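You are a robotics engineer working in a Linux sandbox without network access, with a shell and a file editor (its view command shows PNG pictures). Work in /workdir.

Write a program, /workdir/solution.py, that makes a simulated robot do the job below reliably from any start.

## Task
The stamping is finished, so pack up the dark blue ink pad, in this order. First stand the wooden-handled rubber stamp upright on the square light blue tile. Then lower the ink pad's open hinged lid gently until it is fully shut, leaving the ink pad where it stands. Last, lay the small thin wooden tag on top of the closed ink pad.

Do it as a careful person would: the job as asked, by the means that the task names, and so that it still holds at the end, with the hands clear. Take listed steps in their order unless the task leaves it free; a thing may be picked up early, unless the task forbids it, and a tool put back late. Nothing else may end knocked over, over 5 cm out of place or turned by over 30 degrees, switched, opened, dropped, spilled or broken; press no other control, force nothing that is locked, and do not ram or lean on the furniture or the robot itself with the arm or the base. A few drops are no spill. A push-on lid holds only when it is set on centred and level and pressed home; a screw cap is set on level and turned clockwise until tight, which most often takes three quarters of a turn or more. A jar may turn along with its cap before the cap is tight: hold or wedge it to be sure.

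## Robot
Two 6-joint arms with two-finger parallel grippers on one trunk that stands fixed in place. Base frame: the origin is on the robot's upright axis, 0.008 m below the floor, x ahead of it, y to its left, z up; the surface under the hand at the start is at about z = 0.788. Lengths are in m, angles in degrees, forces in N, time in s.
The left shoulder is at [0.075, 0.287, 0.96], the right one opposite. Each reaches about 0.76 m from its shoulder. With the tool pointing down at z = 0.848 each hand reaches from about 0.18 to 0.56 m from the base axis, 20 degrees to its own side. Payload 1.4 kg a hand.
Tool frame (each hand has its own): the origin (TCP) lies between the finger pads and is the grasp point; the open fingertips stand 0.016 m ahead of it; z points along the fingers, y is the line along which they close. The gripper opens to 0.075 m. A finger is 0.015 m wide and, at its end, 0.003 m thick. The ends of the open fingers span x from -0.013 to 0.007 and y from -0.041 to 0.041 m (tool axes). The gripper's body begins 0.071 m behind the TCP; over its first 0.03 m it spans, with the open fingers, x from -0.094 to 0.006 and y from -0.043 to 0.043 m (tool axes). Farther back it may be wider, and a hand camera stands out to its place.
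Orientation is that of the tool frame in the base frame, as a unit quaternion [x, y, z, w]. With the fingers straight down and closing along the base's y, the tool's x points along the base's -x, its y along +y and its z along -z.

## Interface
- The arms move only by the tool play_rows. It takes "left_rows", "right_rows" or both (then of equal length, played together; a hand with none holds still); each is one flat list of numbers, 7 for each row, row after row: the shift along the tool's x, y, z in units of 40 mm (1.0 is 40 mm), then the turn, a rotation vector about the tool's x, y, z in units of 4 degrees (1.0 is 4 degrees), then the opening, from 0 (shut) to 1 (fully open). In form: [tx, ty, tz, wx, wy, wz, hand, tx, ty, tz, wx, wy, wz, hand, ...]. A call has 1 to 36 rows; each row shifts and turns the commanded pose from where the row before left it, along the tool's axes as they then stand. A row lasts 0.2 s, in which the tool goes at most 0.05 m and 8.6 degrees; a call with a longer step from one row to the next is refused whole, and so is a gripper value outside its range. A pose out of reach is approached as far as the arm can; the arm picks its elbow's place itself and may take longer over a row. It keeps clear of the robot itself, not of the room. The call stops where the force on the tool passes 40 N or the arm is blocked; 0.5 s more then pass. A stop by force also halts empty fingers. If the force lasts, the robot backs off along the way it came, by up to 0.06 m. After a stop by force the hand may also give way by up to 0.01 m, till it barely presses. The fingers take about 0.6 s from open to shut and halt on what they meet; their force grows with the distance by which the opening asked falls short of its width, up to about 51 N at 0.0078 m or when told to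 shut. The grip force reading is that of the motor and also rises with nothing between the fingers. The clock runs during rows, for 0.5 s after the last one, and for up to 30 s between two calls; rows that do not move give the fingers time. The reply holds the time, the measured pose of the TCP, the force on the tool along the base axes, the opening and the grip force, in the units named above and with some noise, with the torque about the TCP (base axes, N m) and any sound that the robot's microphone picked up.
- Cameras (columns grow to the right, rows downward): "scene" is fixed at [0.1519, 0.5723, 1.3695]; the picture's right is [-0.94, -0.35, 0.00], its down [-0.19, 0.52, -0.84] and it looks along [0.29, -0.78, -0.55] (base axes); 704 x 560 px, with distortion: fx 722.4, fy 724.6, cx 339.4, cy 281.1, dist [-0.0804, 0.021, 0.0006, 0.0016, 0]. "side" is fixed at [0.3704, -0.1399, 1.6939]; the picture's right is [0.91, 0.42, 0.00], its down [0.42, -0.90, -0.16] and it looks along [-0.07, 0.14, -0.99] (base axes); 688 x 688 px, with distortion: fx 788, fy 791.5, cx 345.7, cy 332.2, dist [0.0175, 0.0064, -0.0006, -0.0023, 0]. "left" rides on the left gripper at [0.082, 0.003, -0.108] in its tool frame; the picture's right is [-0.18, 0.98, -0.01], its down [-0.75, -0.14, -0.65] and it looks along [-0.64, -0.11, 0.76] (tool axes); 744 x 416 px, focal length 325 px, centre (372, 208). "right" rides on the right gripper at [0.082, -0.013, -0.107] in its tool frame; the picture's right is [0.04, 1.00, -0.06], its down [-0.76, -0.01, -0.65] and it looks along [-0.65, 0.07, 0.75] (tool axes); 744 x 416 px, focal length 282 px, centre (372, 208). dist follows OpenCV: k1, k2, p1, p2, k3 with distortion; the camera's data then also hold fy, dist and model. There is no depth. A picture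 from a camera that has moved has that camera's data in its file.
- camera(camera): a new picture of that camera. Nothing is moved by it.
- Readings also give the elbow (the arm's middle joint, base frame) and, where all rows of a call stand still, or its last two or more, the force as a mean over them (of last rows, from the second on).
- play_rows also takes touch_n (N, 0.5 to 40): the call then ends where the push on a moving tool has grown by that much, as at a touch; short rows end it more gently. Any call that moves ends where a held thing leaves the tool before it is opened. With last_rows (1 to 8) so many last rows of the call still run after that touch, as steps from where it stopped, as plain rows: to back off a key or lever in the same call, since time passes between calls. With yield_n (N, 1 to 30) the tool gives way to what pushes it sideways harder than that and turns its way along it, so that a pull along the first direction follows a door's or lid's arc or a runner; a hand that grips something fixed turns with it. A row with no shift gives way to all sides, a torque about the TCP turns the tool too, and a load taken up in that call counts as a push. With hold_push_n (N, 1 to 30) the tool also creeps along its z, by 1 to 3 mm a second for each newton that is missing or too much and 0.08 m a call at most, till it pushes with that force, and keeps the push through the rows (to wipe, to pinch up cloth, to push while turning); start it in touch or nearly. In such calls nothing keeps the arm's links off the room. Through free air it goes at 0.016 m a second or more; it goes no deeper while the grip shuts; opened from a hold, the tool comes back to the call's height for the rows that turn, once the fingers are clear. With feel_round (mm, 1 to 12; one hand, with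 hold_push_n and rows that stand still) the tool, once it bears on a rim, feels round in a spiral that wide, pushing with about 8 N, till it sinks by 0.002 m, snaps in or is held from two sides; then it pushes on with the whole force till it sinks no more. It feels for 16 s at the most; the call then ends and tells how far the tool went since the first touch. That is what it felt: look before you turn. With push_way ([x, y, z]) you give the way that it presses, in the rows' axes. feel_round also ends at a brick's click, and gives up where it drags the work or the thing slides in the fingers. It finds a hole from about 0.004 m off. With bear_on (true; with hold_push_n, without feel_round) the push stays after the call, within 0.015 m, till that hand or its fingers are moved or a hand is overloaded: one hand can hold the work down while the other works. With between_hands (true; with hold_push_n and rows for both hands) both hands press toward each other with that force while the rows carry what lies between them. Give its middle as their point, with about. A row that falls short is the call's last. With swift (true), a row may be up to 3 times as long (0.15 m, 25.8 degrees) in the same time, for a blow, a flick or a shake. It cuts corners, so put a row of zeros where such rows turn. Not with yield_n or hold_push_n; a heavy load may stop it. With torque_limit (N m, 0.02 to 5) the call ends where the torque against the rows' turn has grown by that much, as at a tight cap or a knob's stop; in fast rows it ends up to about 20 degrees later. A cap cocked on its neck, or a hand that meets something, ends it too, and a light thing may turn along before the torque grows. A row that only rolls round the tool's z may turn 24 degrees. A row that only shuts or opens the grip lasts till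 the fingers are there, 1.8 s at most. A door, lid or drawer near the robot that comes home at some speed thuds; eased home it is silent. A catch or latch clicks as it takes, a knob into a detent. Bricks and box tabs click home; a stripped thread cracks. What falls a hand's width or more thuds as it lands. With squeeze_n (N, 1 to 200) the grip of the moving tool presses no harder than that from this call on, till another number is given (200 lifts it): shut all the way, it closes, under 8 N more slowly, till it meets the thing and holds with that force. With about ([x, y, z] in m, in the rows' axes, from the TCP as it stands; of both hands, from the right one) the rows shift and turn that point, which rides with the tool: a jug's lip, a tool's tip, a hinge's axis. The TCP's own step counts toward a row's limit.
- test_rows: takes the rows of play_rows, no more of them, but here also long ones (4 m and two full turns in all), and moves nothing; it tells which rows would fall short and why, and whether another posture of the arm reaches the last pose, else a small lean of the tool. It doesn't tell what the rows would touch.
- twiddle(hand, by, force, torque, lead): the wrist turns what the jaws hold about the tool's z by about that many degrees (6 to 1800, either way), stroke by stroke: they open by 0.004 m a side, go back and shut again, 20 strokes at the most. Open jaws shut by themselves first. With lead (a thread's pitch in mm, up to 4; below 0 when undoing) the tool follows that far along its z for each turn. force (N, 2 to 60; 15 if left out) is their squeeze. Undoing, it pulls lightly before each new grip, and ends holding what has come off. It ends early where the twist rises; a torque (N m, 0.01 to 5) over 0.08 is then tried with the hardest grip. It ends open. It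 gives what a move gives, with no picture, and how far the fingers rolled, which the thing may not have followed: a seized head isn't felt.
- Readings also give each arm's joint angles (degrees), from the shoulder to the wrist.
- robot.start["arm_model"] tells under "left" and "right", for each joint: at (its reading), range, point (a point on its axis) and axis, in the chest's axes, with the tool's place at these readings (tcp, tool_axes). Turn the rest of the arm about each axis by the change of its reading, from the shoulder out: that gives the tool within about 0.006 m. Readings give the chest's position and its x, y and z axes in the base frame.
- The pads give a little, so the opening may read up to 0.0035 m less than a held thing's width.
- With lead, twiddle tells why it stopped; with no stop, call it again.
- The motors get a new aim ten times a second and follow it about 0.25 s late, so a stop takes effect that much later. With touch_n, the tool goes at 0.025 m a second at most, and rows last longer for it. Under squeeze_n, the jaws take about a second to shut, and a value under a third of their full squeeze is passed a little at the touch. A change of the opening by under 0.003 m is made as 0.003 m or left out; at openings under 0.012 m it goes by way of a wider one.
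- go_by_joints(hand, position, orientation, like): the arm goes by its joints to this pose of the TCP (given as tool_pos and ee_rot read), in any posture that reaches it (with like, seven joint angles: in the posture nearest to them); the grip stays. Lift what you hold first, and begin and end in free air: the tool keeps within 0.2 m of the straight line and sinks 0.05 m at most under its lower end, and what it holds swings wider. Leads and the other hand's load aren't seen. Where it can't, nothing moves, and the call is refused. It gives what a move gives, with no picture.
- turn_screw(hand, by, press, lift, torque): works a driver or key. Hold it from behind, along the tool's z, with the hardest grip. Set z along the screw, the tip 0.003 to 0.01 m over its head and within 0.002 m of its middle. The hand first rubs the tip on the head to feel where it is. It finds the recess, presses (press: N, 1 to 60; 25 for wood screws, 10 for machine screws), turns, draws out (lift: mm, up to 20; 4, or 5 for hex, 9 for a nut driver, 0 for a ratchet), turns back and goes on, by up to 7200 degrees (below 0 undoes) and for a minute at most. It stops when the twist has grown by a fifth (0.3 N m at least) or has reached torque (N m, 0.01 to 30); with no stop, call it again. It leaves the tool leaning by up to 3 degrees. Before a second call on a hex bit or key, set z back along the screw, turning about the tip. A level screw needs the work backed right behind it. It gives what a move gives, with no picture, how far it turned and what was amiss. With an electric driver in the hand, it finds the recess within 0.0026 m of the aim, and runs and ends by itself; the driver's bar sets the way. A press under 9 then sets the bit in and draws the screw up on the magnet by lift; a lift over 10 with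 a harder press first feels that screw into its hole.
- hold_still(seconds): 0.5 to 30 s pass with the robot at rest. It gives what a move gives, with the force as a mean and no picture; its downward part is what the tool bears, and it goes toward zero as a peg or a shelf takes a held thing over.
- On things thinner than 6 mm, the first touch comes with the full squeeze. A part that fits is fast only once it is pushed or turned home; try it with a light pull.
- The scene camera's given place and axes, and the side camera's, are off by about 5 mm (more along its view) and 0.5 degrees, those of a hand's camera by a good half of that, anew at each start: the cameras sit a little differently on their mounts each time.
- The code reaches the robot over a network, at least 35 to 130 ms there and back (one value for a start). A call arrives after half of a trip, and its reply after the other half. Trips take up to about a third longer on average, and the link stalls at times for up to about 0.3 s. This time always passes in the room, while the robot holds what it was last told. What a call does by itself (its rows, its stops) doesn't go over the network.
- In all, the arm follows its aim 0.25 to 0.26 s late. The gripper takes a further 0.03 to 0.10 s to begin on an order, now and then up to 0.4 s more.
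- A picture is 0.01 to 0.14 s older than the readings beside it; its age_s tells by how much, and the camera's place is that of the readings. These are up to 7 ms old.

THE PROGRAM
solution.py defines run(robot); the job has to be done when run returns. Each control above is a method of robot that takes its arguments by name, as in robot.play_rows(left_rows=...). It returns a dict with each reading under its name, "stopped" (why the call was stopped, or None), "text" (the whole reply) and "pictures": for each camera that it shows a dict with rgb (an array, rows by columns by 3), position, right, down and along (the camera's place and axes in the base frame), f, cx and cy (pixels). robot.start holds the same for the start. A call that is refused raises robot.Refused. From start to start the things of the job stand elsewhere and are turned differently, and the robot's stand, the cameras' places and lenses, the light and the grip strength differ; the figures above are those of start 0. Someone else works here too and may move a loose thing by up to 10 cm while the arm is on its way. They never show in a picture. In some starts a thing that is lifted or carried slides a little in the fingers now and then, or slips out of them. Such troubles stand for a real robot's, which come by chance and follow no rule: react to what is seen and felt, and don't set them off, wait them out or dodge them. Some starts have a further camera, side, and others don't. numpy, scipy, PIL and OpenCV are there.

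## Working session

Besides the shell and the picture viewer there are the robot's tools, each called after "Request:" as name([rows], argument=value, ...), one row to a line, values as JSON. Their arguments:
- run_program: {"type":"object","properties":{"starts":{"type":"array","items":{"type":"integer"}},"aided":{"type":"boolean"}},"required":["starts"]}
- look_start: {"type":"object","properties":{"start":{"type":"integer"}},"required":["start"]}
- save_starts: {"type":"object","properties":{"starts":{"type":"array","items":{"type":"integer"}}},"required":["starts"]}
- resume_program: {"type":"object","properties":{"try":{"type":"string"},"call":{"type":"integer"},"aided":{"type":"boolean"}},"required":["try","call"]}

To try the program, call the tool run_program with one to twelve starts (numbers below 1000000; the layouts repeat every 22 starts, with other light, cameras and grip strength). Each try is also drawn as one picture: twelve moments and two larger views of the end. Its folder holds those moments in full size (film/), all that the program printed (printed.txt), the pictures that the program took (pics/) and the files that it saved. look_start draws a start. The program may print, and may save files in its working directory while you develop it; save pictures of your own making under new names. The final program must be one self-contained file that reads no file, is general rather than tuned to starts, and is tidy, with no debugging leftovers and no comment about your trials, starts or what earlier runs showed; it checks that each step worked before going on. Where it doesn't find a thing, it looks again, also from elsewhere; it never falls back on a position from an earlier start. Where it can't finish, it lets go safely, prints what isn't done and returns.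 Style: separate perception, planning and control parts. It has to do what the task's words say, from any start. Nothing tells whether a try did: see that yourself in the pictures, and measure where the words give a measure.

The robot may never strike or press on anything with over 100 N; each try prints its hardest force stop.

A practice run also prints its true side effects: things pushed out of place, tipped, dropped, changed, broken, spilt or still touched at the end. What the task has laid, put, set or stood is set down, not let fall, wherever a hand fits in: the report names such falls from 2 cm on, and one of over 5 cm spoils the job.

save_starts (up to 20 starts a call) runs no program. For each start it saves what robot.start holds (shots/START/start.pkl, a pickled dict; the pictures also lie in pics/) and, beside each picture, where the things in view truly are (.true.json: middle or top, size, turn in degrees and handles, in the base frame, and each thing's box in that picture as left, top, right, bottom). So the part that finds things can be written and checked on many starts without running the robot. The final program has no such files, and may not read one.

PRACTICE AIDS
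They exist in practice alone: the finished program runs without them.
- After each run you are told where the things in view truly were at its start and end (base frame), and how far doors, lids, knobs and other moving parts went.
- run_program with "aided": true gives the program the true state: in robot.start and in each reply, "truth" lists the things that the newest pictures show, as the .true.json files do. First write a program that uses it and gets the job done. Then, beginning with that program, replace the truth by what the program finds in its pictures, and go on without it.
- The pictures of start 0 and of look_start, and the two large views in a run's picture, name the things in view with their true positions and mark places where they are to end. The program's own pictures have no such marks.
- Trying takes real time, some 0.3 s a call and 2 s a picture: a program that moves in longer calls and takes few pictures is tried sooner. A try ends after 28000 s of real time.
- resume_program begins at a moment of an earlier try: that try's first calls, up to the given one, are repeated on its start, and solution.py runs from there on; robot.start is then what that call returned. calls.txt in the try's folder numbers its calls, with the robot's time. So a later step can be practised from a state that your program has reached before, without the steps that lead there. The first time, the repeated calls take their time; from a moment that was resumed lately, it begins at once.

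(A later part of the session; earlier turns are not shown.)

View /workdir/v/a.png

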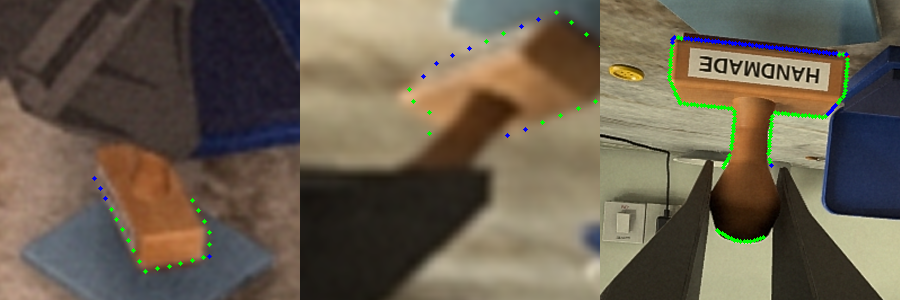

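```bash
cd /workdir && ls && wc -l src/*.py && cat b.sh build.py ed.py && cat src/p0*.py
```

```text
b.sh
build.py
dv.py
e1.py
e2.py
e3.py
e4.py
e5.py
e6.py
e7.py
e8.py
e9.py
ed.py
fits.pkl
fits2.pkl
lib.py
lib32.py
lib33.py
lib34.py
mont.py
o1.txt
o2.txt
pic.py
pics
rp.py
runs
s2.py
sh.sh
shots
sn
snap.py
solution.py
src
src_bak1
start0
t1.py
t10.py
t11.py
t12.py
t13.py
t14.py
t15.py
t2.py
t3.py
t4.py
t5.py
t6.py
t7.py
t8.py
t9.py
t_e.py
t_f.py
t_fing.py
t_fit.py
t_j.py
t_reg.py
t_shape.py
tl.py
tr.py
v
zoom.py
   94 src/p0_geom.py
  141 src/p0b_chain.py
   24 src/p0c_dbg.py
  205 src/p1_view.py
  331 src/p2_shapes.py
  106 src/p2b_find.py
   85 src/p3_hand.py
  127 src/p4_scene.py
  215 src/p5_plan.py
  160 src/p6_lid.py
  189 src/p7_arm.py
  311 src/p8_job.py
 1988 total
#!/bin/bash
cd /workdir; python3 build.py; cp lib.py solution.py; python3 -c "import lib"
import glob,sys,re
def source(pat='p*',dbg=True):
    parts=[open(f).read().rstrip()+'\n' for f in sorted(glob.glob(f'/workdir/src/{pat}.py'))]
    s='\n\n'.join(parts)
    if not dbg: s=''.join(l for l in s.splitlines(True) if '#DBG' not in l)
    return s
if __name__=='__main__':
    open('/workdir/lib.py','w').write(source())
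    a=sys.argv[1:]
    if a and a[0]=='final': open('/workdir/solution.py','w').write(source(dbg=False))
    elif a: open('/workdir/solution.py','w').write(source()+''.join('\n\n'+open(f).read() for f in a))
def sub(f,a,b,new):
    f='/workdir/src/'+f;s=open(f).read();i=s.index(a);j=s.index(b,i) if b else len(s);open(f,'w').write(s[:i]+new+s[j:])
def rep(f,a,b):
    f='/workdir/src/'+f;s=open(f).read();assert s.count(a)==1,(s.count(a),a);open(f,'w').write(s.replace(a,b))
from collections import Counter
from contextlib import suppress
from dataclasses import dataclass
from itertools import product

import cv2
import numpy as np
from scipy.ndimage import gaussian_filter, gaussian_filter1d, maximum_filter1d
from scipy.spatial import ConvexHull, cKDTree
from scipy.spatial.transform import Rotation

# =============================================================================
# Geometry
# =============================================================================

UP = np.array([0.0, 0.0, 1.0])
HANDS = ("left", "right")


def unit(v):
    return v / np.maximum(np.linalg.norm(v, axis=-1, keepdims=True), 1e-12)


def turn(rotvec):
    """Rotation matrix of a rotation vector in radians."""
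    return cv2.Rodrigues(np.asarray(rotvec, float))[0]


def turn_of(matrix):
    return Rotation.from_matrix(matrix).as_rotvec()


def about(axis, degrees):
    return turn(np.eye(3)["xyz".index(axis)] * np.radians(degrees))


def wrap(degrees, period=360.0):
    return (degrees + period / 2) % period - period / 2


def ramp(x, zero, one):
    return np.clip((x - zero) / (one - zero), 0, 1)


def heading(v):
    return float(np.degrees(np.arctan2(v[1], v[0])))


class Pose:
    """A rigid frame: origin p and axes as the columns of R."""

    def __init__(self, p=(0, 0, 0), R=None):
        self.p = np.array(p, float)
        self.R = np.eye(3) if R is None else np.array(R, float)

    def __matmul__(self, other):
        if isinstance(other, Pose):
            return Pose(self.p + self.R @ other.p, self.R @ other.R)
        return np.asarray(other, float) @ self.R.T + self.p

    def inv(self):
        return Pose(-self.R.T @ self.p, self.R.T)

    def shifted(self, by):
        return Pose(self.p + by, self.R)

    def nudged(self, six):
        """Shifted by six[:3] and turned about its own origin by six[3:]."""
        return Pose(self.p + six[:3], turn(six[3:6]) @ self.R)

    def minus(self, other):
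        return np.r_[self.p - other.p, turn_of(self.R @ other.R.T)]


def between(first, last, step=0.03, degrees=7.0):
    """Poses in even steps along the straight way from first (left out) to last."""
    six = last.minus(first)
    count = int(np.ceil(max(np.linalg.norm(six[:3]) / step, np.degrees(np.linalg.norm(six[3:])) / degrees, 1)))
    return [first.nudged(six * k / count) for k in range(1, count + 1)]


def aimed(yaw, tilt, roll=0.0):
    """Tool axes: fingers down, leant by tilt toward the heading yaw, then rolled about themselves."""
    return about("z", yaw) @ about("y", 180 - tilt) @ about("z", roll)


def robust_fit(misfit, x, scale, trust=1.0, rounds=6):
    """Gauss-Newton steps that discount misfits beyond scale; x counts in units of its prior doubt."""
    for _ in range(rounds):
        r = misfit(x)
        slope = np.column_stack([(misfit(x + e * 1e-3) - r) / 1e-3 for e in np.eye(len(x))])
        weighted = slope.T * (trust / (scale ** 2 + r ** 2))
        x = x - np.linalg.solve(weighted @ slope + np.eye(len(x)), weighted @ r + x)
    return x
def cross(a, b):
    return np.array([a[1] * b[2] - a[2] * b[1], a[2] * b[0] - a[0] * b[2], a[0] * b[1] - a[1] * b[0]])


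def angle_about(axis, a, b):
    """Signed angle that turns a onto b, both seen along the axis."""
    return np.arctan2(axis @ cross(a, b), a @ b - (a @ axis) * (b @ axis))


class Chain:
    """One arm: a yaw joint, three parallel pitch joints, then a wrist of two crossing axes."""

    USED = [0, 1, 3, 4, 5, 6]

    def __init__(self, model, chest):
        self.at = np.radians(model["at"])[self.USED]
        self.range = np.radians(model["range"])[self.USED]
        self.points = chest @ np.array(model["point"])[self.USED]
        self.axes = unit(np.array(model["axis"])[self.USED] @ chest.R.T)
        self.tool = chest @ Pose(model["tcp"], Rotation.from_matrix(np.transpose(model["tool_axes"])).as_matrix())
        self.wrist = self.points[5] + self.axes[5] * ((self.points[4] - self.points[5]) @ self.axes[5])
        self.upper, self.fore = np.diff(self.points[1:4], axis=0)
        self.bones = np.linalg.norm([self.upper, self.fore], axis=1)
        self.straight = self.at[2] - angle_about(self.axes[1], self.upper, self.fore)

    def motions(self, angles):
        total, each = Pose(), []
        for point, axis, change in zip(self.points, self.axes, angles - self.at):
            R = turn(axis * change)
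            total = total @ Pose(point - R @ point, R)
            each.append(total)
        return each

    def forward(self, angles):
        return self.motions(angles)[-1] @ self.tool

    def skeleton(self, angles):
        """Shoulder, elbow, first wrist joint and wrist centre."""
        m = self.motions(angles)
        return np.array([m[1] @ self.points[1], m[2] @ self.points[2], m[3] @ self.points[3], m[5] @ self.wrist])

    def inverse(self, pose):
        """Joint angles for a tool pose, and the length by which the arm could still stretch."""
        yaw_axis, pitch, _, _, bend, roll = self.axes
        motion = pose @ self.tool.inv()
        wrist = motion @ self.wrist - self.points[0]
        yaw = angle_about(yaw_axis, self.wrist - self.points[0], wrist)
        back = turn(-yaw * yaw_axis)
        pointing = back @ motion.R @ roll
        sideways = np.arcsin(np.clip(pitch @ pointing, -1, 1)) - np.arcsin(pitch @ roll)
        sideways *= np.sign(pitch @ cross(bend, roll))
        tilt = angle_about(pitch, roll, pointing)
        spin = angle_about(roll, bend, turn(-sideways * bend) @ turn(-tilt * pitch) @ back @ motion.R @ bend)
        span = back @ wrist + self.points[0] + turn(tilt * pitch) @ (self.points[3] - self.wrist) - self.points[1]
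        stretch = self.bones.sum() - np.linalg.norm(span)
        elbow, ahead = self.triangle(stretch)
        elbow += self.straight - self.at[2]
        shoulder = angle_about(pitch, self.upper, span) - ahead
        return self.at + [yaw, shoulder, elbow, tilt - shoulder - elbow, sideways, spin], stretch

    def triangle(self, stretch):
        """The elbow's bend and the angle from the upper arm to the wrist, with this stretch left."""
        a, b = self.bones
        elbow = np.arccos(np.clip(((a + b - stretch) ** 2 - a * a - b * b) / (2 * a * b), -1, 1))
        return elbow, np.arctan2(b * np.sin(elbow), a + b * np.cos(elbow))

    def stretch(self, angles):
        a, b = self.bones
        return a + b - np.sqrt(a * a + b * b + 2 * a * b * np.cos(angles[2] - self.straight))

    def restretched(self, angles, stretch):
        """The angles with the wrist drawn along its line to the shoulder till this stretch is left."""
        elbow, ahead = np.subtract(self.triangle(stretch), self.triangle(self.stretch(angles)))
        return angles + [0, -ahead, elbow, ahead - elbow, 0, 0]

    def outward(self, angles):
        """The direction from the shoulder to the wrist."""
        yaw, shoulder = (angles - self.at)[:2]
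        return turn(self.axes[0] * yaw) @ turn(self.axes[1] * (shoulder + self.triangle(self.stretch(angles))[1])) @ unit(self.upper)

    def torques(self, angles, point, force):
        """Joint torques with which a point of the hand pushes with this force."""
        return np.array([(m.R @ axis) @ cross(point - m @ on_axis, force)
                         for m, axis, on_axis in zip(self.motions(angles), self.axes, self.points)])

    def within(self, angles):
        """The angles kept off the joints' ends and off the stretched elbow."""
        if self.stretch(angles) < 0.0006:
            angles = self.restretched(angles, 0.0006)
        return np.clip(angles, self.range[:, 0] + 0.005, self.range[:, 1] - 0.005)

    def room(self, angles):
        """Room to the nearest joint limit as a length: a degree counts as 1.5 mm."""
        return np.degrees(np.minimum(angles - self.range[:, 0], self.range[:, 1] - angles).min()) * 0.0015


class ReadingError:
    """Kalman filter for where the tool truly is: joint offsets, a tool shift and a nudge in the room.

    The nudge's outward part belongs to the arm, and so it fades as the elbow straightens.
    """

    FADE = 0.002

    def __init__(self, chain):
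        self.chain = chain
        self.x = np.zeros(16)
        self.spread = np.diag(np.r_[np.radians((0.7, 0.5, 0.7, 3, 3, 3)), [0.002] * 3, [0.01] * 3, [0.004] * 4] ** 2)
        self.last = chain.at

    def true(self, angles, x=None):
        x = self.x if x is None else x
        shift, read = x[9:12] @ self.chain.outward(angles) + x[15], self.chain.stretch(angles)
        half = (read - shift - self.FADE) / 2
        stretch = half + np.sqrt(half ** 2 + read * self.FADE)
        pose = (self.chain.forward(angles + x[:6]) @ Pose(x[6:9])).nudged(x[9:15])
        return pose.shifted(self.chain.outward(angles) * (read - stretch - shift))

    def angles(self, pose):
        """Joint readings at which the tool truly has this pose, and the room left to the arm's limits (m)."""
        x = self.x
        angles, stretch = self.chain.inverse(pose.nudged(-x[9:15]) @ Pose(-x[6:9]))
        shift = x[9:12] @ self.chain.outward(angles) + x[15]
        angles = angles - x[:6]
        stretch = (self.chain.stretch(angles) if stretch > 0.001 else stretch) - shift
        read = stretch + shift * max(stretch, 0) / (max(stretch, 0) + self.FADE)
        angles = self.chain.restretched(angles, read)
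        return angles, min(stretch, max(read, stretch + shift) + 0.003, self.chain.room(angles))

    def learn(self, angles, seen):
        moved = min(1.0, 0.3 + np.abs(angles - self.last).max() / 0.3)
        wander = 0.003 if min(self.chain.stretch(angles), self.chain.stretch(self.last)) < 0.02 else 0.0012
        self.spread[9:15, 9:15] += np.diag(np.repeat((wander, 0.003), 3) ** 2) * moved
        self.last = angles
        prior = self.x
        for _ in range(2):
            expected = self.true(angles)
            slope = np.column_stack([self.true(angles, self.x + e * 1e-4).minus(expected) / 1e-4 for e in np.eye(16)])
            gain = self.spread @ slope.T @ np.linalg.inv(slope @ self.spread @ slope.T + np.diag(np.repeat((0.0004, 0.002), 3) ** 2))
            self.x = prior + gain @ (seen.minus(expected) + slope @ (self.x - prior))
        self.spread -= gain @ slope @ self.spread
np.set_printoptions(precision=1, suppress=True, linewidth=220)  #DBG
def dbg(*a):  #DBG
    with open('dbg.txt', 'a') as f: print(*a, file=f)  #DBG
class Stop(Exception): pass  #DBG
NCALL = [0]; STOP = 0; WAIT = 0; DROP = ("side",)  #DBG
def dbg_move(arm, n, options):  #DBG
    r = arm.reply  #DBG
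    ex = [l[:150] for l in r['text'].split('\n') if not l.startswith(('t:', 'left_', 'right_', 'left joints', 'right joints', 'chest', 'stops so'))]  #DBG
    dbg(' t', r['t'], '#%d' % NCALL[0], arm.side[0], n, arm.pose.p * 1e3, 'lag', np.degrees(arm.chain.inverse(arm.command)[0] - arm.angles), 'F', arm.value('force'), 'gap %.1f' % (arm.gap * 1e3), options or '', *ex)  #DBG
def dbg_truth(r):  #DBG
    dbg('  TRUE', *['%s %s %s|' % (t['name'].split()[-1], t['centre'], (t.get('yaw'), t.get('tilt')) if 'now' not in t else t['now']) for t in r.get('truth', []) if t['name'] in ('rubber stamp', 'ink pad', 'ink pad lid', 'wooden tag', 'drip tile')])  #DBG
class Recorder:  #DBG
    def __init__(s, robot, drop=()):  #DBG
        s.r = robot; s.Refused = robot.Refused; s.log = []; s.start = dict(robot.start)  #DBG
        if not s.start.get('pictures') or len(s.start['pictures']) < 3: s.start['pictures'] = {k: robot.camera(camera=k)['pictures'][k] for k in ('scene', 'left', 'right')}  #DBG
        s.start['pictures'] = {k: v for k, v in s.start['pictures'].items() if k not in drop}; s.keep('start', robot.start)  #DBG
    def keep(s, n, r):  #DBG
        import pickle  #DBG
        r = dict(r); r['pictures'] = {k: {a: b for a, b in v.items() if a != 'rgb'} for k, v in (r.get('pictures') or {}).items()}  #DBG
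        with open('log.pkl', 'ab') as f: pickle.dump((n, r), f)  #DBG
    def __getattr__(s, n):  #DBG
        def call(**k):  #DBG
            r = getattr(s.r, n)(**k); NCALL[0] += 1; s.keep(n, r); return r  #DBG
        return call  #DBG
```

```bash
cd /workdir && cat src/p1_view.py src/p2b_find.py src/p3_hand.py
```

```text
# =============================================================================
# Perception: cameras and the table top
# =============================================================================

WORK_AREA = np.array([(0.18, -0.48), (0.95, 0.48)])


class View:
    """One picture with its lens and the best known pose of its camera."""

    def __init__(self, name, picture):
        self.name = name
        self.rgb = np.ascontiguousarray(picture["rgb"], dtype=np.uint8)
        axes = np.column_stack([picture[k] for k in ("right", "down", "along")])
        self.given = Pose(picture["position"], Rotation.from_matrix(axes).as_matrix())
        self.pose = self.given
        self.pivot = self.given.p
        self.matches = None
        self.focal = np.array([picture["f"], picture.get("fy", picture["f"])], float)
        self.centre = np.array([picture["cx"], picture["cy"]], float) - 0.5
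        self.dist = np.array(picture.get("dist", np.zeros(5)), float)
        self.free = np.ones(self.rgb.shape[:2], np.uint8)
        self.smooth = cv2.GaussianBlur(self.rgb.astype(np.float32), (0, 0), 0.7)
        self.white = np.zeros(3, np.float32)

    def distort(self, n):
        if not self.dist.any():
            return n
        k1, k2, p1, p2, k3 = self.dist
        x, y = n[..., 0], n[..., 1]
        r2 = np.minimum(x * x + y * y, 1.0)
        radial = 1 + r2 * (k1 + r2 * (k2 + r2 * k3))
        return np.stack([x * radial + 2 * p1 * x * y + p2 * (r2 + 2 * x * x),
                         y * radial + p1 * (r2 + 2 * y * y) + 2 * p2 * x * y], -1)

    def project(self, points, pose=None):
        pose = pose or self.pose
        c = (np.asarray(points) - pose.p) @ pose.R
        n = c[..., :2] / np.maximum(c[..., 2:], 1e-4)
        return self.distort(n) * self.focal + self.centre

    def normalised(self, pixels):
        seen = (np.asarray(pixels, float) - self.centre) / self.focal
        n = seen
        for _ in range(5 if self.dist.any() else 0):
            n = n + seen - self.distort(n)
        return n

    def rays(self, pixels, pose=None):
        n = self.normalised(pixels)
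        return unit(np.concatenate([n, np.ones_like(n[..., :1])], -1)) @ (pose or self.pose).R.T

    def on_level(self, pixels, z, pose=None):
        """Where the pixels' rays meet the level plane at height z."""
        pose = pose or self.pose
        d = self.rays(pixels, pose)
        return pose.p + d * ((z - pose.p[2]) / np.minimum(d[..., 2:], -1e-3))

    def shows(self, pixels, margin=1, mask=None):
        """Which pixels lie in the picture and not on the robot, or else within the mask."""
        h, w = self.free.shape
        u, v = pixels[..., 0], pixels[..., 1]
        inside = (u >= margin) & (u <= w - 1 - margin) & (v >= margin) & (v <= h - 1 - margin)
        rows = np.clip(np.round(v), 0, h - 1).astype(int)
        cols = np.clip(np.round(u), 0, w - 1).astype(int)
        return inside & ((self.free if mask is None else mask)[rows, cols] > 0)

    def colours(self, pixels):
        at = np.clip(pixels, -1e4, 1e4).astype(np.float32)
        flat = at.reshape(at.shape[0], -1, 2)
        got = cv2.remap(self.smooth, flat, None, cv2.INTER_LINEAR, borderMode=cv2.BORDER_REPLICATE)
        return got.reshape(at.shape[:-1] + (3,))

    def balance(self, z):
        """Take the brighter half of what lies on the table's level as white."""
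        pixels = self.project(level_grid(*WORK_AREA, z, 0.008)).reshape(-1, 2)
        pixels = pixels[self.shows(pixels)]
        rgb = self.colours(pixels) if len(pixels) > 50 else self.smooth[::8, ::8].reshape(-1, 3)
        self.white = np.log(np.median(rgb[rgb.sum(1) >= np.median(rgb.sum(1))], 0) + 12)

    def tints(self, pixels):
        """How much bluer, greener and lighter than the table these pixels are."""
        red, green, blue = np.moveaxis(np.log(self.colours(pixels) + 12) - self.white, -1, 0)
        return blue - red, green - (red + blue) / 2, (red + green + blue) / 3


def level_grid(low, high, z, cell):
    x, y = np.meshgrid(np.arange(low[0], high[0], cell), np.arange(low[1], high[1], cell))
    return np.dstack([x, y, np.full_like(x, z)])


def grain(view, grid, blur):
    """The table's pattern as seen from above, free of shading, and where it is valid."""
    pixels = view.project(grid)
    rgb = view.colours(pixels)
    to_camera = view.pose.p - grid
    distance = np.linalg.norm(to_camera, axis=-1)
    footprint = distance ** 2 / np.maximum(to_camera[..., 2], 1e-3) / view.focal[0]
    valid = view.shows(pixels) & (footprint < 0.005) & (rgb[..., 2] < 1.3 * rgb[..., 0] + 8)
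    valid = cv2.erode(valid.astype(np.uint8), np.ones((3, 3), np.uint8)).astype(np.float32)
    grey = np.log(rgb.mean(-1) + 10)

    def mean(image, sigma):
        return cv2.GaussianBlur(image * valid, (0, 0), sigma) / (cv2.GaussianBlur(valid, (0, 0), sigma) + 1e-4)

    detail = mean(grey, blur) - mean(grey, 4 * blur)
    return detail / np.sqrt(mean(detail ** 2, 5 * blur) + 2e-5) * valid, valid


def known_grain(references, grid, blur):
    """The table's pattern from the first of the references that shows each spot."""
    pattern, covered = grain(references[0], grid, blur)
    for view in references[1:]:
        more, valid = grain(view, grid, blur)
        pattern, covered = pattern + more * (1 - covered), np.maximum(covered, valid)
    return pattern, covered


def peak_offset(left, middle, right):
    return 0.5 * (left - right) / np.minimum(left - 2 * middle + right, -1e-9)


def match_table(references, view, z, cell, search, span):
    """Spots of the table top and the pixels of the view that show them."""
    ahead = unit(view.pose.R[:2, 2]) * span * 0.6
    middle = view.pose.p[:2] + ahead if view.name in HANDS else view.on_level(view.centre, z)[:2]
    grid = level_grid(middle - span, middle + span, z, cell)
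    known, known_valid = known_grain(references, grid, 1.1)
    seen, seen_valid = grain(view, grid, 1.1)
    half, reach = 12, int(search / cell)
    box = (2 * half + 1,) * 2
    usable = (cv2.blur(seen_valid, box) > 0.85) & (cv2.blur(known_valid, box) > 0.6)
    stride = int(max(7, np.sqrt(usable.sum() / 350)))
    known = np.pad(known, reach)
    here, there = [], []
    for r in range(half, seen.shape[0] - half, stride):
        for c in range(half, seen.shape[1] - half, stride):
            if not usable[r, c]:
                continue
            window = known[r - half:r + half + 1 + 2 * reach, c - half:c + half + 1 + 2 * reach]
            score = cv2.matchTemplate(window, seen[r - half:r + half + 1, c - half:c + half + 1], cv2.TM_CCOEFF_NORMED)
            _, best, _, (i, j) = cv2.minMaxLoc(score)
            if 0.5 < best < 0.999 and 0 < i < 2 * reach and 0 < j < 2 * reach:
                shift = (i + peak_offset(*score[j, i - 1:i + 2]) - reach, j + peak_offset(*score[j - 1:j + 2, i]) - reach, 0)
                here.append(grid[r, c])
                there.append(grid[r, c] + np.array(shift) * cell)
    return np.reshape(there, (-1, 3)), view.project(np.reshape(here, (-1, 3)))


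def agreeing(view, spots, pixels, tolerance):
    """The largest set of matches that one plane explains."""
    if len(spots) < 10:
        return np.zeros(len(spots), bool)
    ideal = view.normalised(pixels) * view.focal
    _, mask = cv2.findHomography(spots[:, :2] * 1000, ideal, cv2.RANSAC, tolerance, maxIters=5000, confidence=0.999)
    return np.zeros(len(spots), bool) if mask is None else mask.ravel() > 0


def register(references, view, z, doubt):
    """Set view.pose so that the table's pattern lies as in the references; gives the matches or None."""
    guess = view.pose
    span = float(np.clip(0.12 + 0.9 * (guess.p[2] - z), 0.2, 0.36))
    doubts = np.repeat(doubt, 3)
    matches = None
    for cell, search, tolerance in ((0.002, 0.012 + 0.6 * doubt[1], 5.0), (0.0013, 0.012, 2.0), (0.001, 0.004, 1.2)):
        spots, pixels = match_table(references, view, z, cell, search, span)
        keep = agreeing(view, spots, pixels, tolerance)
        if keep.sum() < 12:
            matches = None
            continue

        def misfit(x):
            return (view.project(spots[keep], guess.nudged(x * doubts)) - pixels[keep]).ravel()

        x = robust_fit(misfit, view.pose.minus(guess) / doubts, 50.0, 2500.0, 3)
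        x = robust_fit(misfit, x, tolerance / 2, 1.0, 3)
        view.pose = guess.nudged(x * doubts)
        close = np.median(np.abs(misfit(x))) < 0.6 and keep.sum() >= 20 and np.abs(x).max() < 5
        matches = (spots[keep], pixels[keep]) if close else None
        view.dbg = getattr(view,'dbg',[]) + [(len(keep), int(keep.sum()), round(float(np.median(np.abs(misfit(x)))),2))]  #DBG
    if matches is None:
        view.pose = guess
    return matches


def level_world(reference, views, z):
    """Adjust the table's height and all cameras together; each view holds its matches and pivot."""
    everyone = [reference] + views
    doubts = np.concatenate([np.repeat((0.005, 0.06) if v.name in HANDS else (0.006, 0.009), 3) for v in everyone])
    frames = [Pose(v.pivot) for v in everyone]
    known = [reference.project(v.matches[0]) for v in views]

    def poses(x):
        return [f.nudged(x[6 * i:6 * i + 6]) @ f.inv() @ v.given for i, (v, f) in enumerate(zip(everyone, frames))]

    def misfit(x):
        first, *rest = poses(x[:-1] * doubts)
        return np.concatenate([(v.project(reference.on_level(pixels, z + x[-1] * 0.012, first), pose) - v.matches[1]).ravel()
                               for v, pose, pixels in zip(views, rest, known)])

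    x = np.concatenate([(v.pose @ v.given.inv() @ f).minus(f) for v, f in zip(everyone, frames)]) / doubts
    x = robust_fit(misfit, robust_fit(misfit, np.r_[x, 0], 5.0, 100.0, 4), 0.5, 1.0, 4)
    for v, pose in zip(everyone, poses(x[:-1] * doubts)):
        v.pose = pose
    return float(z + x[-1] * 0.012)
def likely_spots(kind, views, z, count):
    """The places on the table over which the views agree best on the kind's colour."""
    cell, spots = 0.004, []
    for levels, radius in kind.BLOBS:
        total, seen = 0.0, 0.5
        for level in levels:
            grid = level_grid(*WORK_AREA, z + level, cell)
            for view in views:
                pixels = view.project(grid)
                shown = view.shows(pixels)
                total, seen = total + kind.likeness(*view.tints(pixels)) * shown, seen + shown
        near, far = [cv2.GaussianBlur((total / seen).astype(np.float32), (0, 0), k * radius / cell) for k in (1, 2.5)]
        score = near - 0.7 * far
        peaks = (score == cv2.dilate(score, np.ones((9, 9), np.uint8))) & (score > 0.06)
        spots += zip(score[peaks], grid[peaks][:, :2])
    kept = []
    for _, spot in sorted(spots, key=lambda s: -s[0]):
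        if all(np.linalg.norm(spot - other) > 0.015 for other in kept):
            kept.append(spot)
    return kept[:count]


def contrast(thing, views, others, shifts, depth):
    """For each shift of the thing: by how much its colour is stronger just inside its outline than outside."""
    total, weight = np.zeros(len(shifts)), 0.3
    for view in views:
        local, link, _, normals = outline(thing, view, others, spacing=8.0)
        if len(local) < 6:
            continue
        pixels = view.project(thing.placed(local, link) + shifts[:, None])
        step = normals * depth * view.focal[0] / np.linalg.norm(thing.foot - view.pose.p)
        inside, outside = [np.mean([thing.likeness(*view.tints(pixels + step * k * side)) for k in (0.4, 1)], (0, 2)) for side in (-1, 1)]
        share = min(1.0, len(local) / 20)
        total, weight = total + share * (inside - outside), weight + share
    return total / weight


def confirmed(thing, views, others, freedom=None, pivot=None):
    """The thing fitted to the views, or None where they do not show it there."""
    thing = fit_outline(thing, views, others, freedom, pivot)
    if pivot is None and thing.hue == WOOD and 0.4 < thing.support < 0.85:
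        propped = fit_outline(thing, views, others, thing.PROPPED)
        thing = propped if propped.support > thing.support + 0.12 else thing
    if thing.support < thing.LEAST_SUPPORT or abs(thing.size - 1) > 0.13 or not -0.08 < thing.state[Thing.LID] < 3.3:
        return None
    thing.colour = contrast(thing, views, others, np.zeros((1, 3)), 0.004)[0]
    return thing if thing.colour > 0.2 else None


def search(kind, views, others, ground, hints=()):
    """Look for a thing of this kind at the hints, then all over the table; ground gives the height that bears it at a place."""
    shifts = level_grid((-0.021, -0.021), (0.022, 0.022), 0.0, 0.006).reshape(-1, 3)
    best = None
    for spot in [hint[:2] for hint in hints] + likely_spots(kind, views, ground(np.zeros(3)), 7):
        guesses = []
        for guess in kind.postures():
            guess.state[:3] += np.r_[spot - guess.middle[:2], ground(np.r_[spot, 0])]
            scores = contrast(guess, views, others, shifts, 0.008)
            guess.state[:3] += shifts[np.argmax(scores)]
            guesses.append((scores.max(), guess))
        guesses.sort(key=lambda g: -g[0])
        for score, guess in guesses[:3]:
            found = confirmed(guess, views, others) if score > 0.12 else None
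            if found and (best is None or found.support + found.colour > best.support + best.colour):
                best = found
        if best and best.support > min(0.9, kind.LEAST_SUPPORT + 0.25):
            break
    return best


class Table:
    """The table top's extent, from spots of it that several cameras have matched."""

    def __init__(self, spots):
        spots = spots[:, :2]
        spots = spots[cKDTree(spots).query(spots, 8)[0][:, -1] < 0.03]
        self.edges = ConvexHull(np.vstack([spots, spots + (0.5, 0)])).equations

    def depth(self, points):
        """How far inside its edges the points lie."""
        return -(points[..., :2] @ self.edges[:, :2].T + self.edges[:, 2]).max(-1)


def find_clutter(views, things, table, z):
    """Points that fill whatever else stands on the table: columns that all views show in a colour unlike the table's."""
    grid = level_grid(*WORK_AREA, z, 0.007)
    heights = np.arange(0.01, 0.14, 0.01)
    total, seen = np.zeros((2, len(heights)) + grid.shape[:2], np.float32)
    for view in views:
        unknown = view.free.copy()
        for corners in (c for thing in things for c in thing.corners()):
            blot(view, unknown, corners, 3)
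        for k, height in enumerate(heights):
            pixels = view.project(grid + UP * height)
            blue, green, light = view.tints(pixels)
            shown = view.shows(pixels, mask=unknown)
            total[k] += shown * ramp(np.hypot(blue, 1.5 * green) - 0.2 * light, 0.12, 0.26)
            seen[k] += shown
    odd = gaussian_filter(total, 0.8) / (gaussian_filter(seen, 0.8) + 0.3)
    gain = np.cumsum(odd - 0.68, 0)
    tops = np.where((gain.max(0) > 0.1) & (gain[1] > -0.2), heights[gain.argmax(0)], 0).astype(np.float32)
    tops = cv2.medianBlur(tops, 5)
    _, labels, blobs, _ = cv2.connectedComponentsWithStats((tops > 0.035).astype(np.uint8))
    tops[blobs[labels, cv2.CC_STAT_AREA] < 12] = 0
    tops[table.depth(grid) < 0.03] = 0
    return np.vstack([grid[tops > max(height - 0.005, 0.035)] + UP * height for height in heights])
# =============================================================================
# Perception: the robot's own hand
# =============================================================================

FULL_GAP = 0.075
TIP = 0.016
TIP_X = (-0.004, 0.007)


def hand_pieces(gap):
    """Corners of the hand's convex pieces in the tool frame: six of the fingers, then body, motor, bracket, camera."""
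    def section(z, x_low, x_high, thick, side):
        return [(x, side * (gap / 2 + y), z) for x in (x_low, x_high) for y in (0, thick)]

    def block(x, y, z):
        return [(a, b, c) for a in x for b in (-y, y) for c in z]

    pieces = []
    for side in (-1, 1):
        pieces.append(section(TIP, *TIP_X, 0.0035, side) + section(-0.010, -0.028, 0.007, 0.008, side))
        pieces.append(section(-0.010, -0.028, 0.007, 0.008, side) + section(-0.048, -0.062, 0.007, 0.024, side))
        pieces.append(section(-0.026, -0.044, -0.04, 0.010, side) + section(-0.041, -0.094, -0.04, 0.022, side)
                      + section(-0.058, -0.094, 0.007, 0.026, side))
    pieces.append(block((-0.094, 0.008), 0.044, (-0.062, -0.10)))
    pieces.append(block((-0.09, -0.012), 0.033, (-0.10, -0.20)))
    pieces.append(block((-0.02, 0.08), 0.008, (-0.127, -0.143)))
    pieces.append(block((0.068, 0.097), 0.022, (-0.118, -0.15)))
    return [np.array(p) for p in pieces]


def finger_edges(gap):
    """Points on the edges of the open fingers as their camera sees them, with tangents and outward ways."""
    z = np.arange(-0.029, 0.0131, 0.0015)
    back = np.interp(z, (-0.030, -0.008, 0.008, 0.014), (-0.0435, -0.0295, -0.0194, -0.0138))
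    thick = np.interp(z, (-0.030, -0.010, 0.0, 0.014), (0.0147, 0.0063, 0.0045, 0.0020))
    inner, end, one = gap / 2 + 0.0016, np.linspace(0.0007, 0.002, 8), np.ones_like(z)
    lines = []
    for side in (-1, 1):
        lines.append((np.c_[back, side * inner * one, z], (0, -side, 0)))
        lines.append((np.c_[0.0066 * one, side * (inner + thick), z], (0, side, 0)))
        lines.append((np.c_[0.0066 * one[:8], side * (inner + end), 0.0170 * one[:8]], (0, 0, 1)))
    return (np.vstack([p for p, _ in lines]), unit(np.vstack([np.gradient(p, axis=0) for p, _ in lines])),
            np.vstack([np.tile(way, (len(p), 1)) for p, way in lines]))


def fit_mount(views, mount, gap):
    """The camera's pose in the tool frame, corrected so that the fingers lie where the pictures show them."""
    points, tangents, outward = finger_edges(gap)
    doubt = np.repeat((0.003, 0.005), 3)
    lens, x = views[0], np.zeros(6)
    for reach in (16, 12, 8, 5, 3, 3):
        pose = mount.nudged(x * doubt)
        pixels = lens.project(points, pose)
        normals = unit((lens.project(points + tangents * 1e-4, pose) - pixels) @ np.array([[0, -1], [1, 0]]))
        normals *= np.sign(((lens.project(points + outward * 1e-4, pose) - pixels) * normals).sum(1))[:, None]
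        edges = [find_edges(v, pixels, normals, reach, lambda rgb: -np.log(rgb.mean(-1) + 10), 0.15, False) for v in views]

        def misfit(x):
            moved = ((lens.project(points, mount.nudged(x * doubt)) - pixels) * normals).sum(1)
            return np.concatenate([(moved - offset)[clear] for offset, clear in edges])

        x = robust_fit(misfit, x, reach / 6, 1.0, 4)
    return mount.nudged(x * doubt) if (np.abs(misfit(x)) < 1).sum() > 0.6 * len(points) else mount


def blot(view, mask, corners, margin):
    """Clear the mask where the hull of these corners, widened by margin pixels, lies in the view."""
    ahead = corners[(corners - view.pose.p) @ view.pose.R[:, 2] > 0.015]
    if len(ahead) >= 3:
        hull = cv2.convexHull(np.clip(view.project(ahead), -8000, 8000).round().astype(np.int32))
        cv2.fillConvexPoly(mask, hull, 0)
        cv2.polylines(mask, [hull], True, 0, 2 * margin + 1)


def hide_arm(view, arm):
    """Mark the pixels in which the view shows this arm."""
    tool, own = arm.pose, view.name == arm.side
    pieces = hand_pieces(arm.gap)
    for piece in pieces[:6] + [pieces[6] + (0, 0, 0.012)] + pieces[6:8] if own else pieces:
        blot(view, view.free, tool @ piece, 5)
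    if not own:
        joints = arm.chain.skeleton(arm.angles)
        cube = np.array([(x, y, z) for x in (-1, 1) for y in (-1, 1) for z in (-1, 1)])
        for a, b in zip(joints, joints[1:]):
            blot(view, view.free, np.vstack([a + cube * 0.038, b + cube * 0.038]), 2)
```

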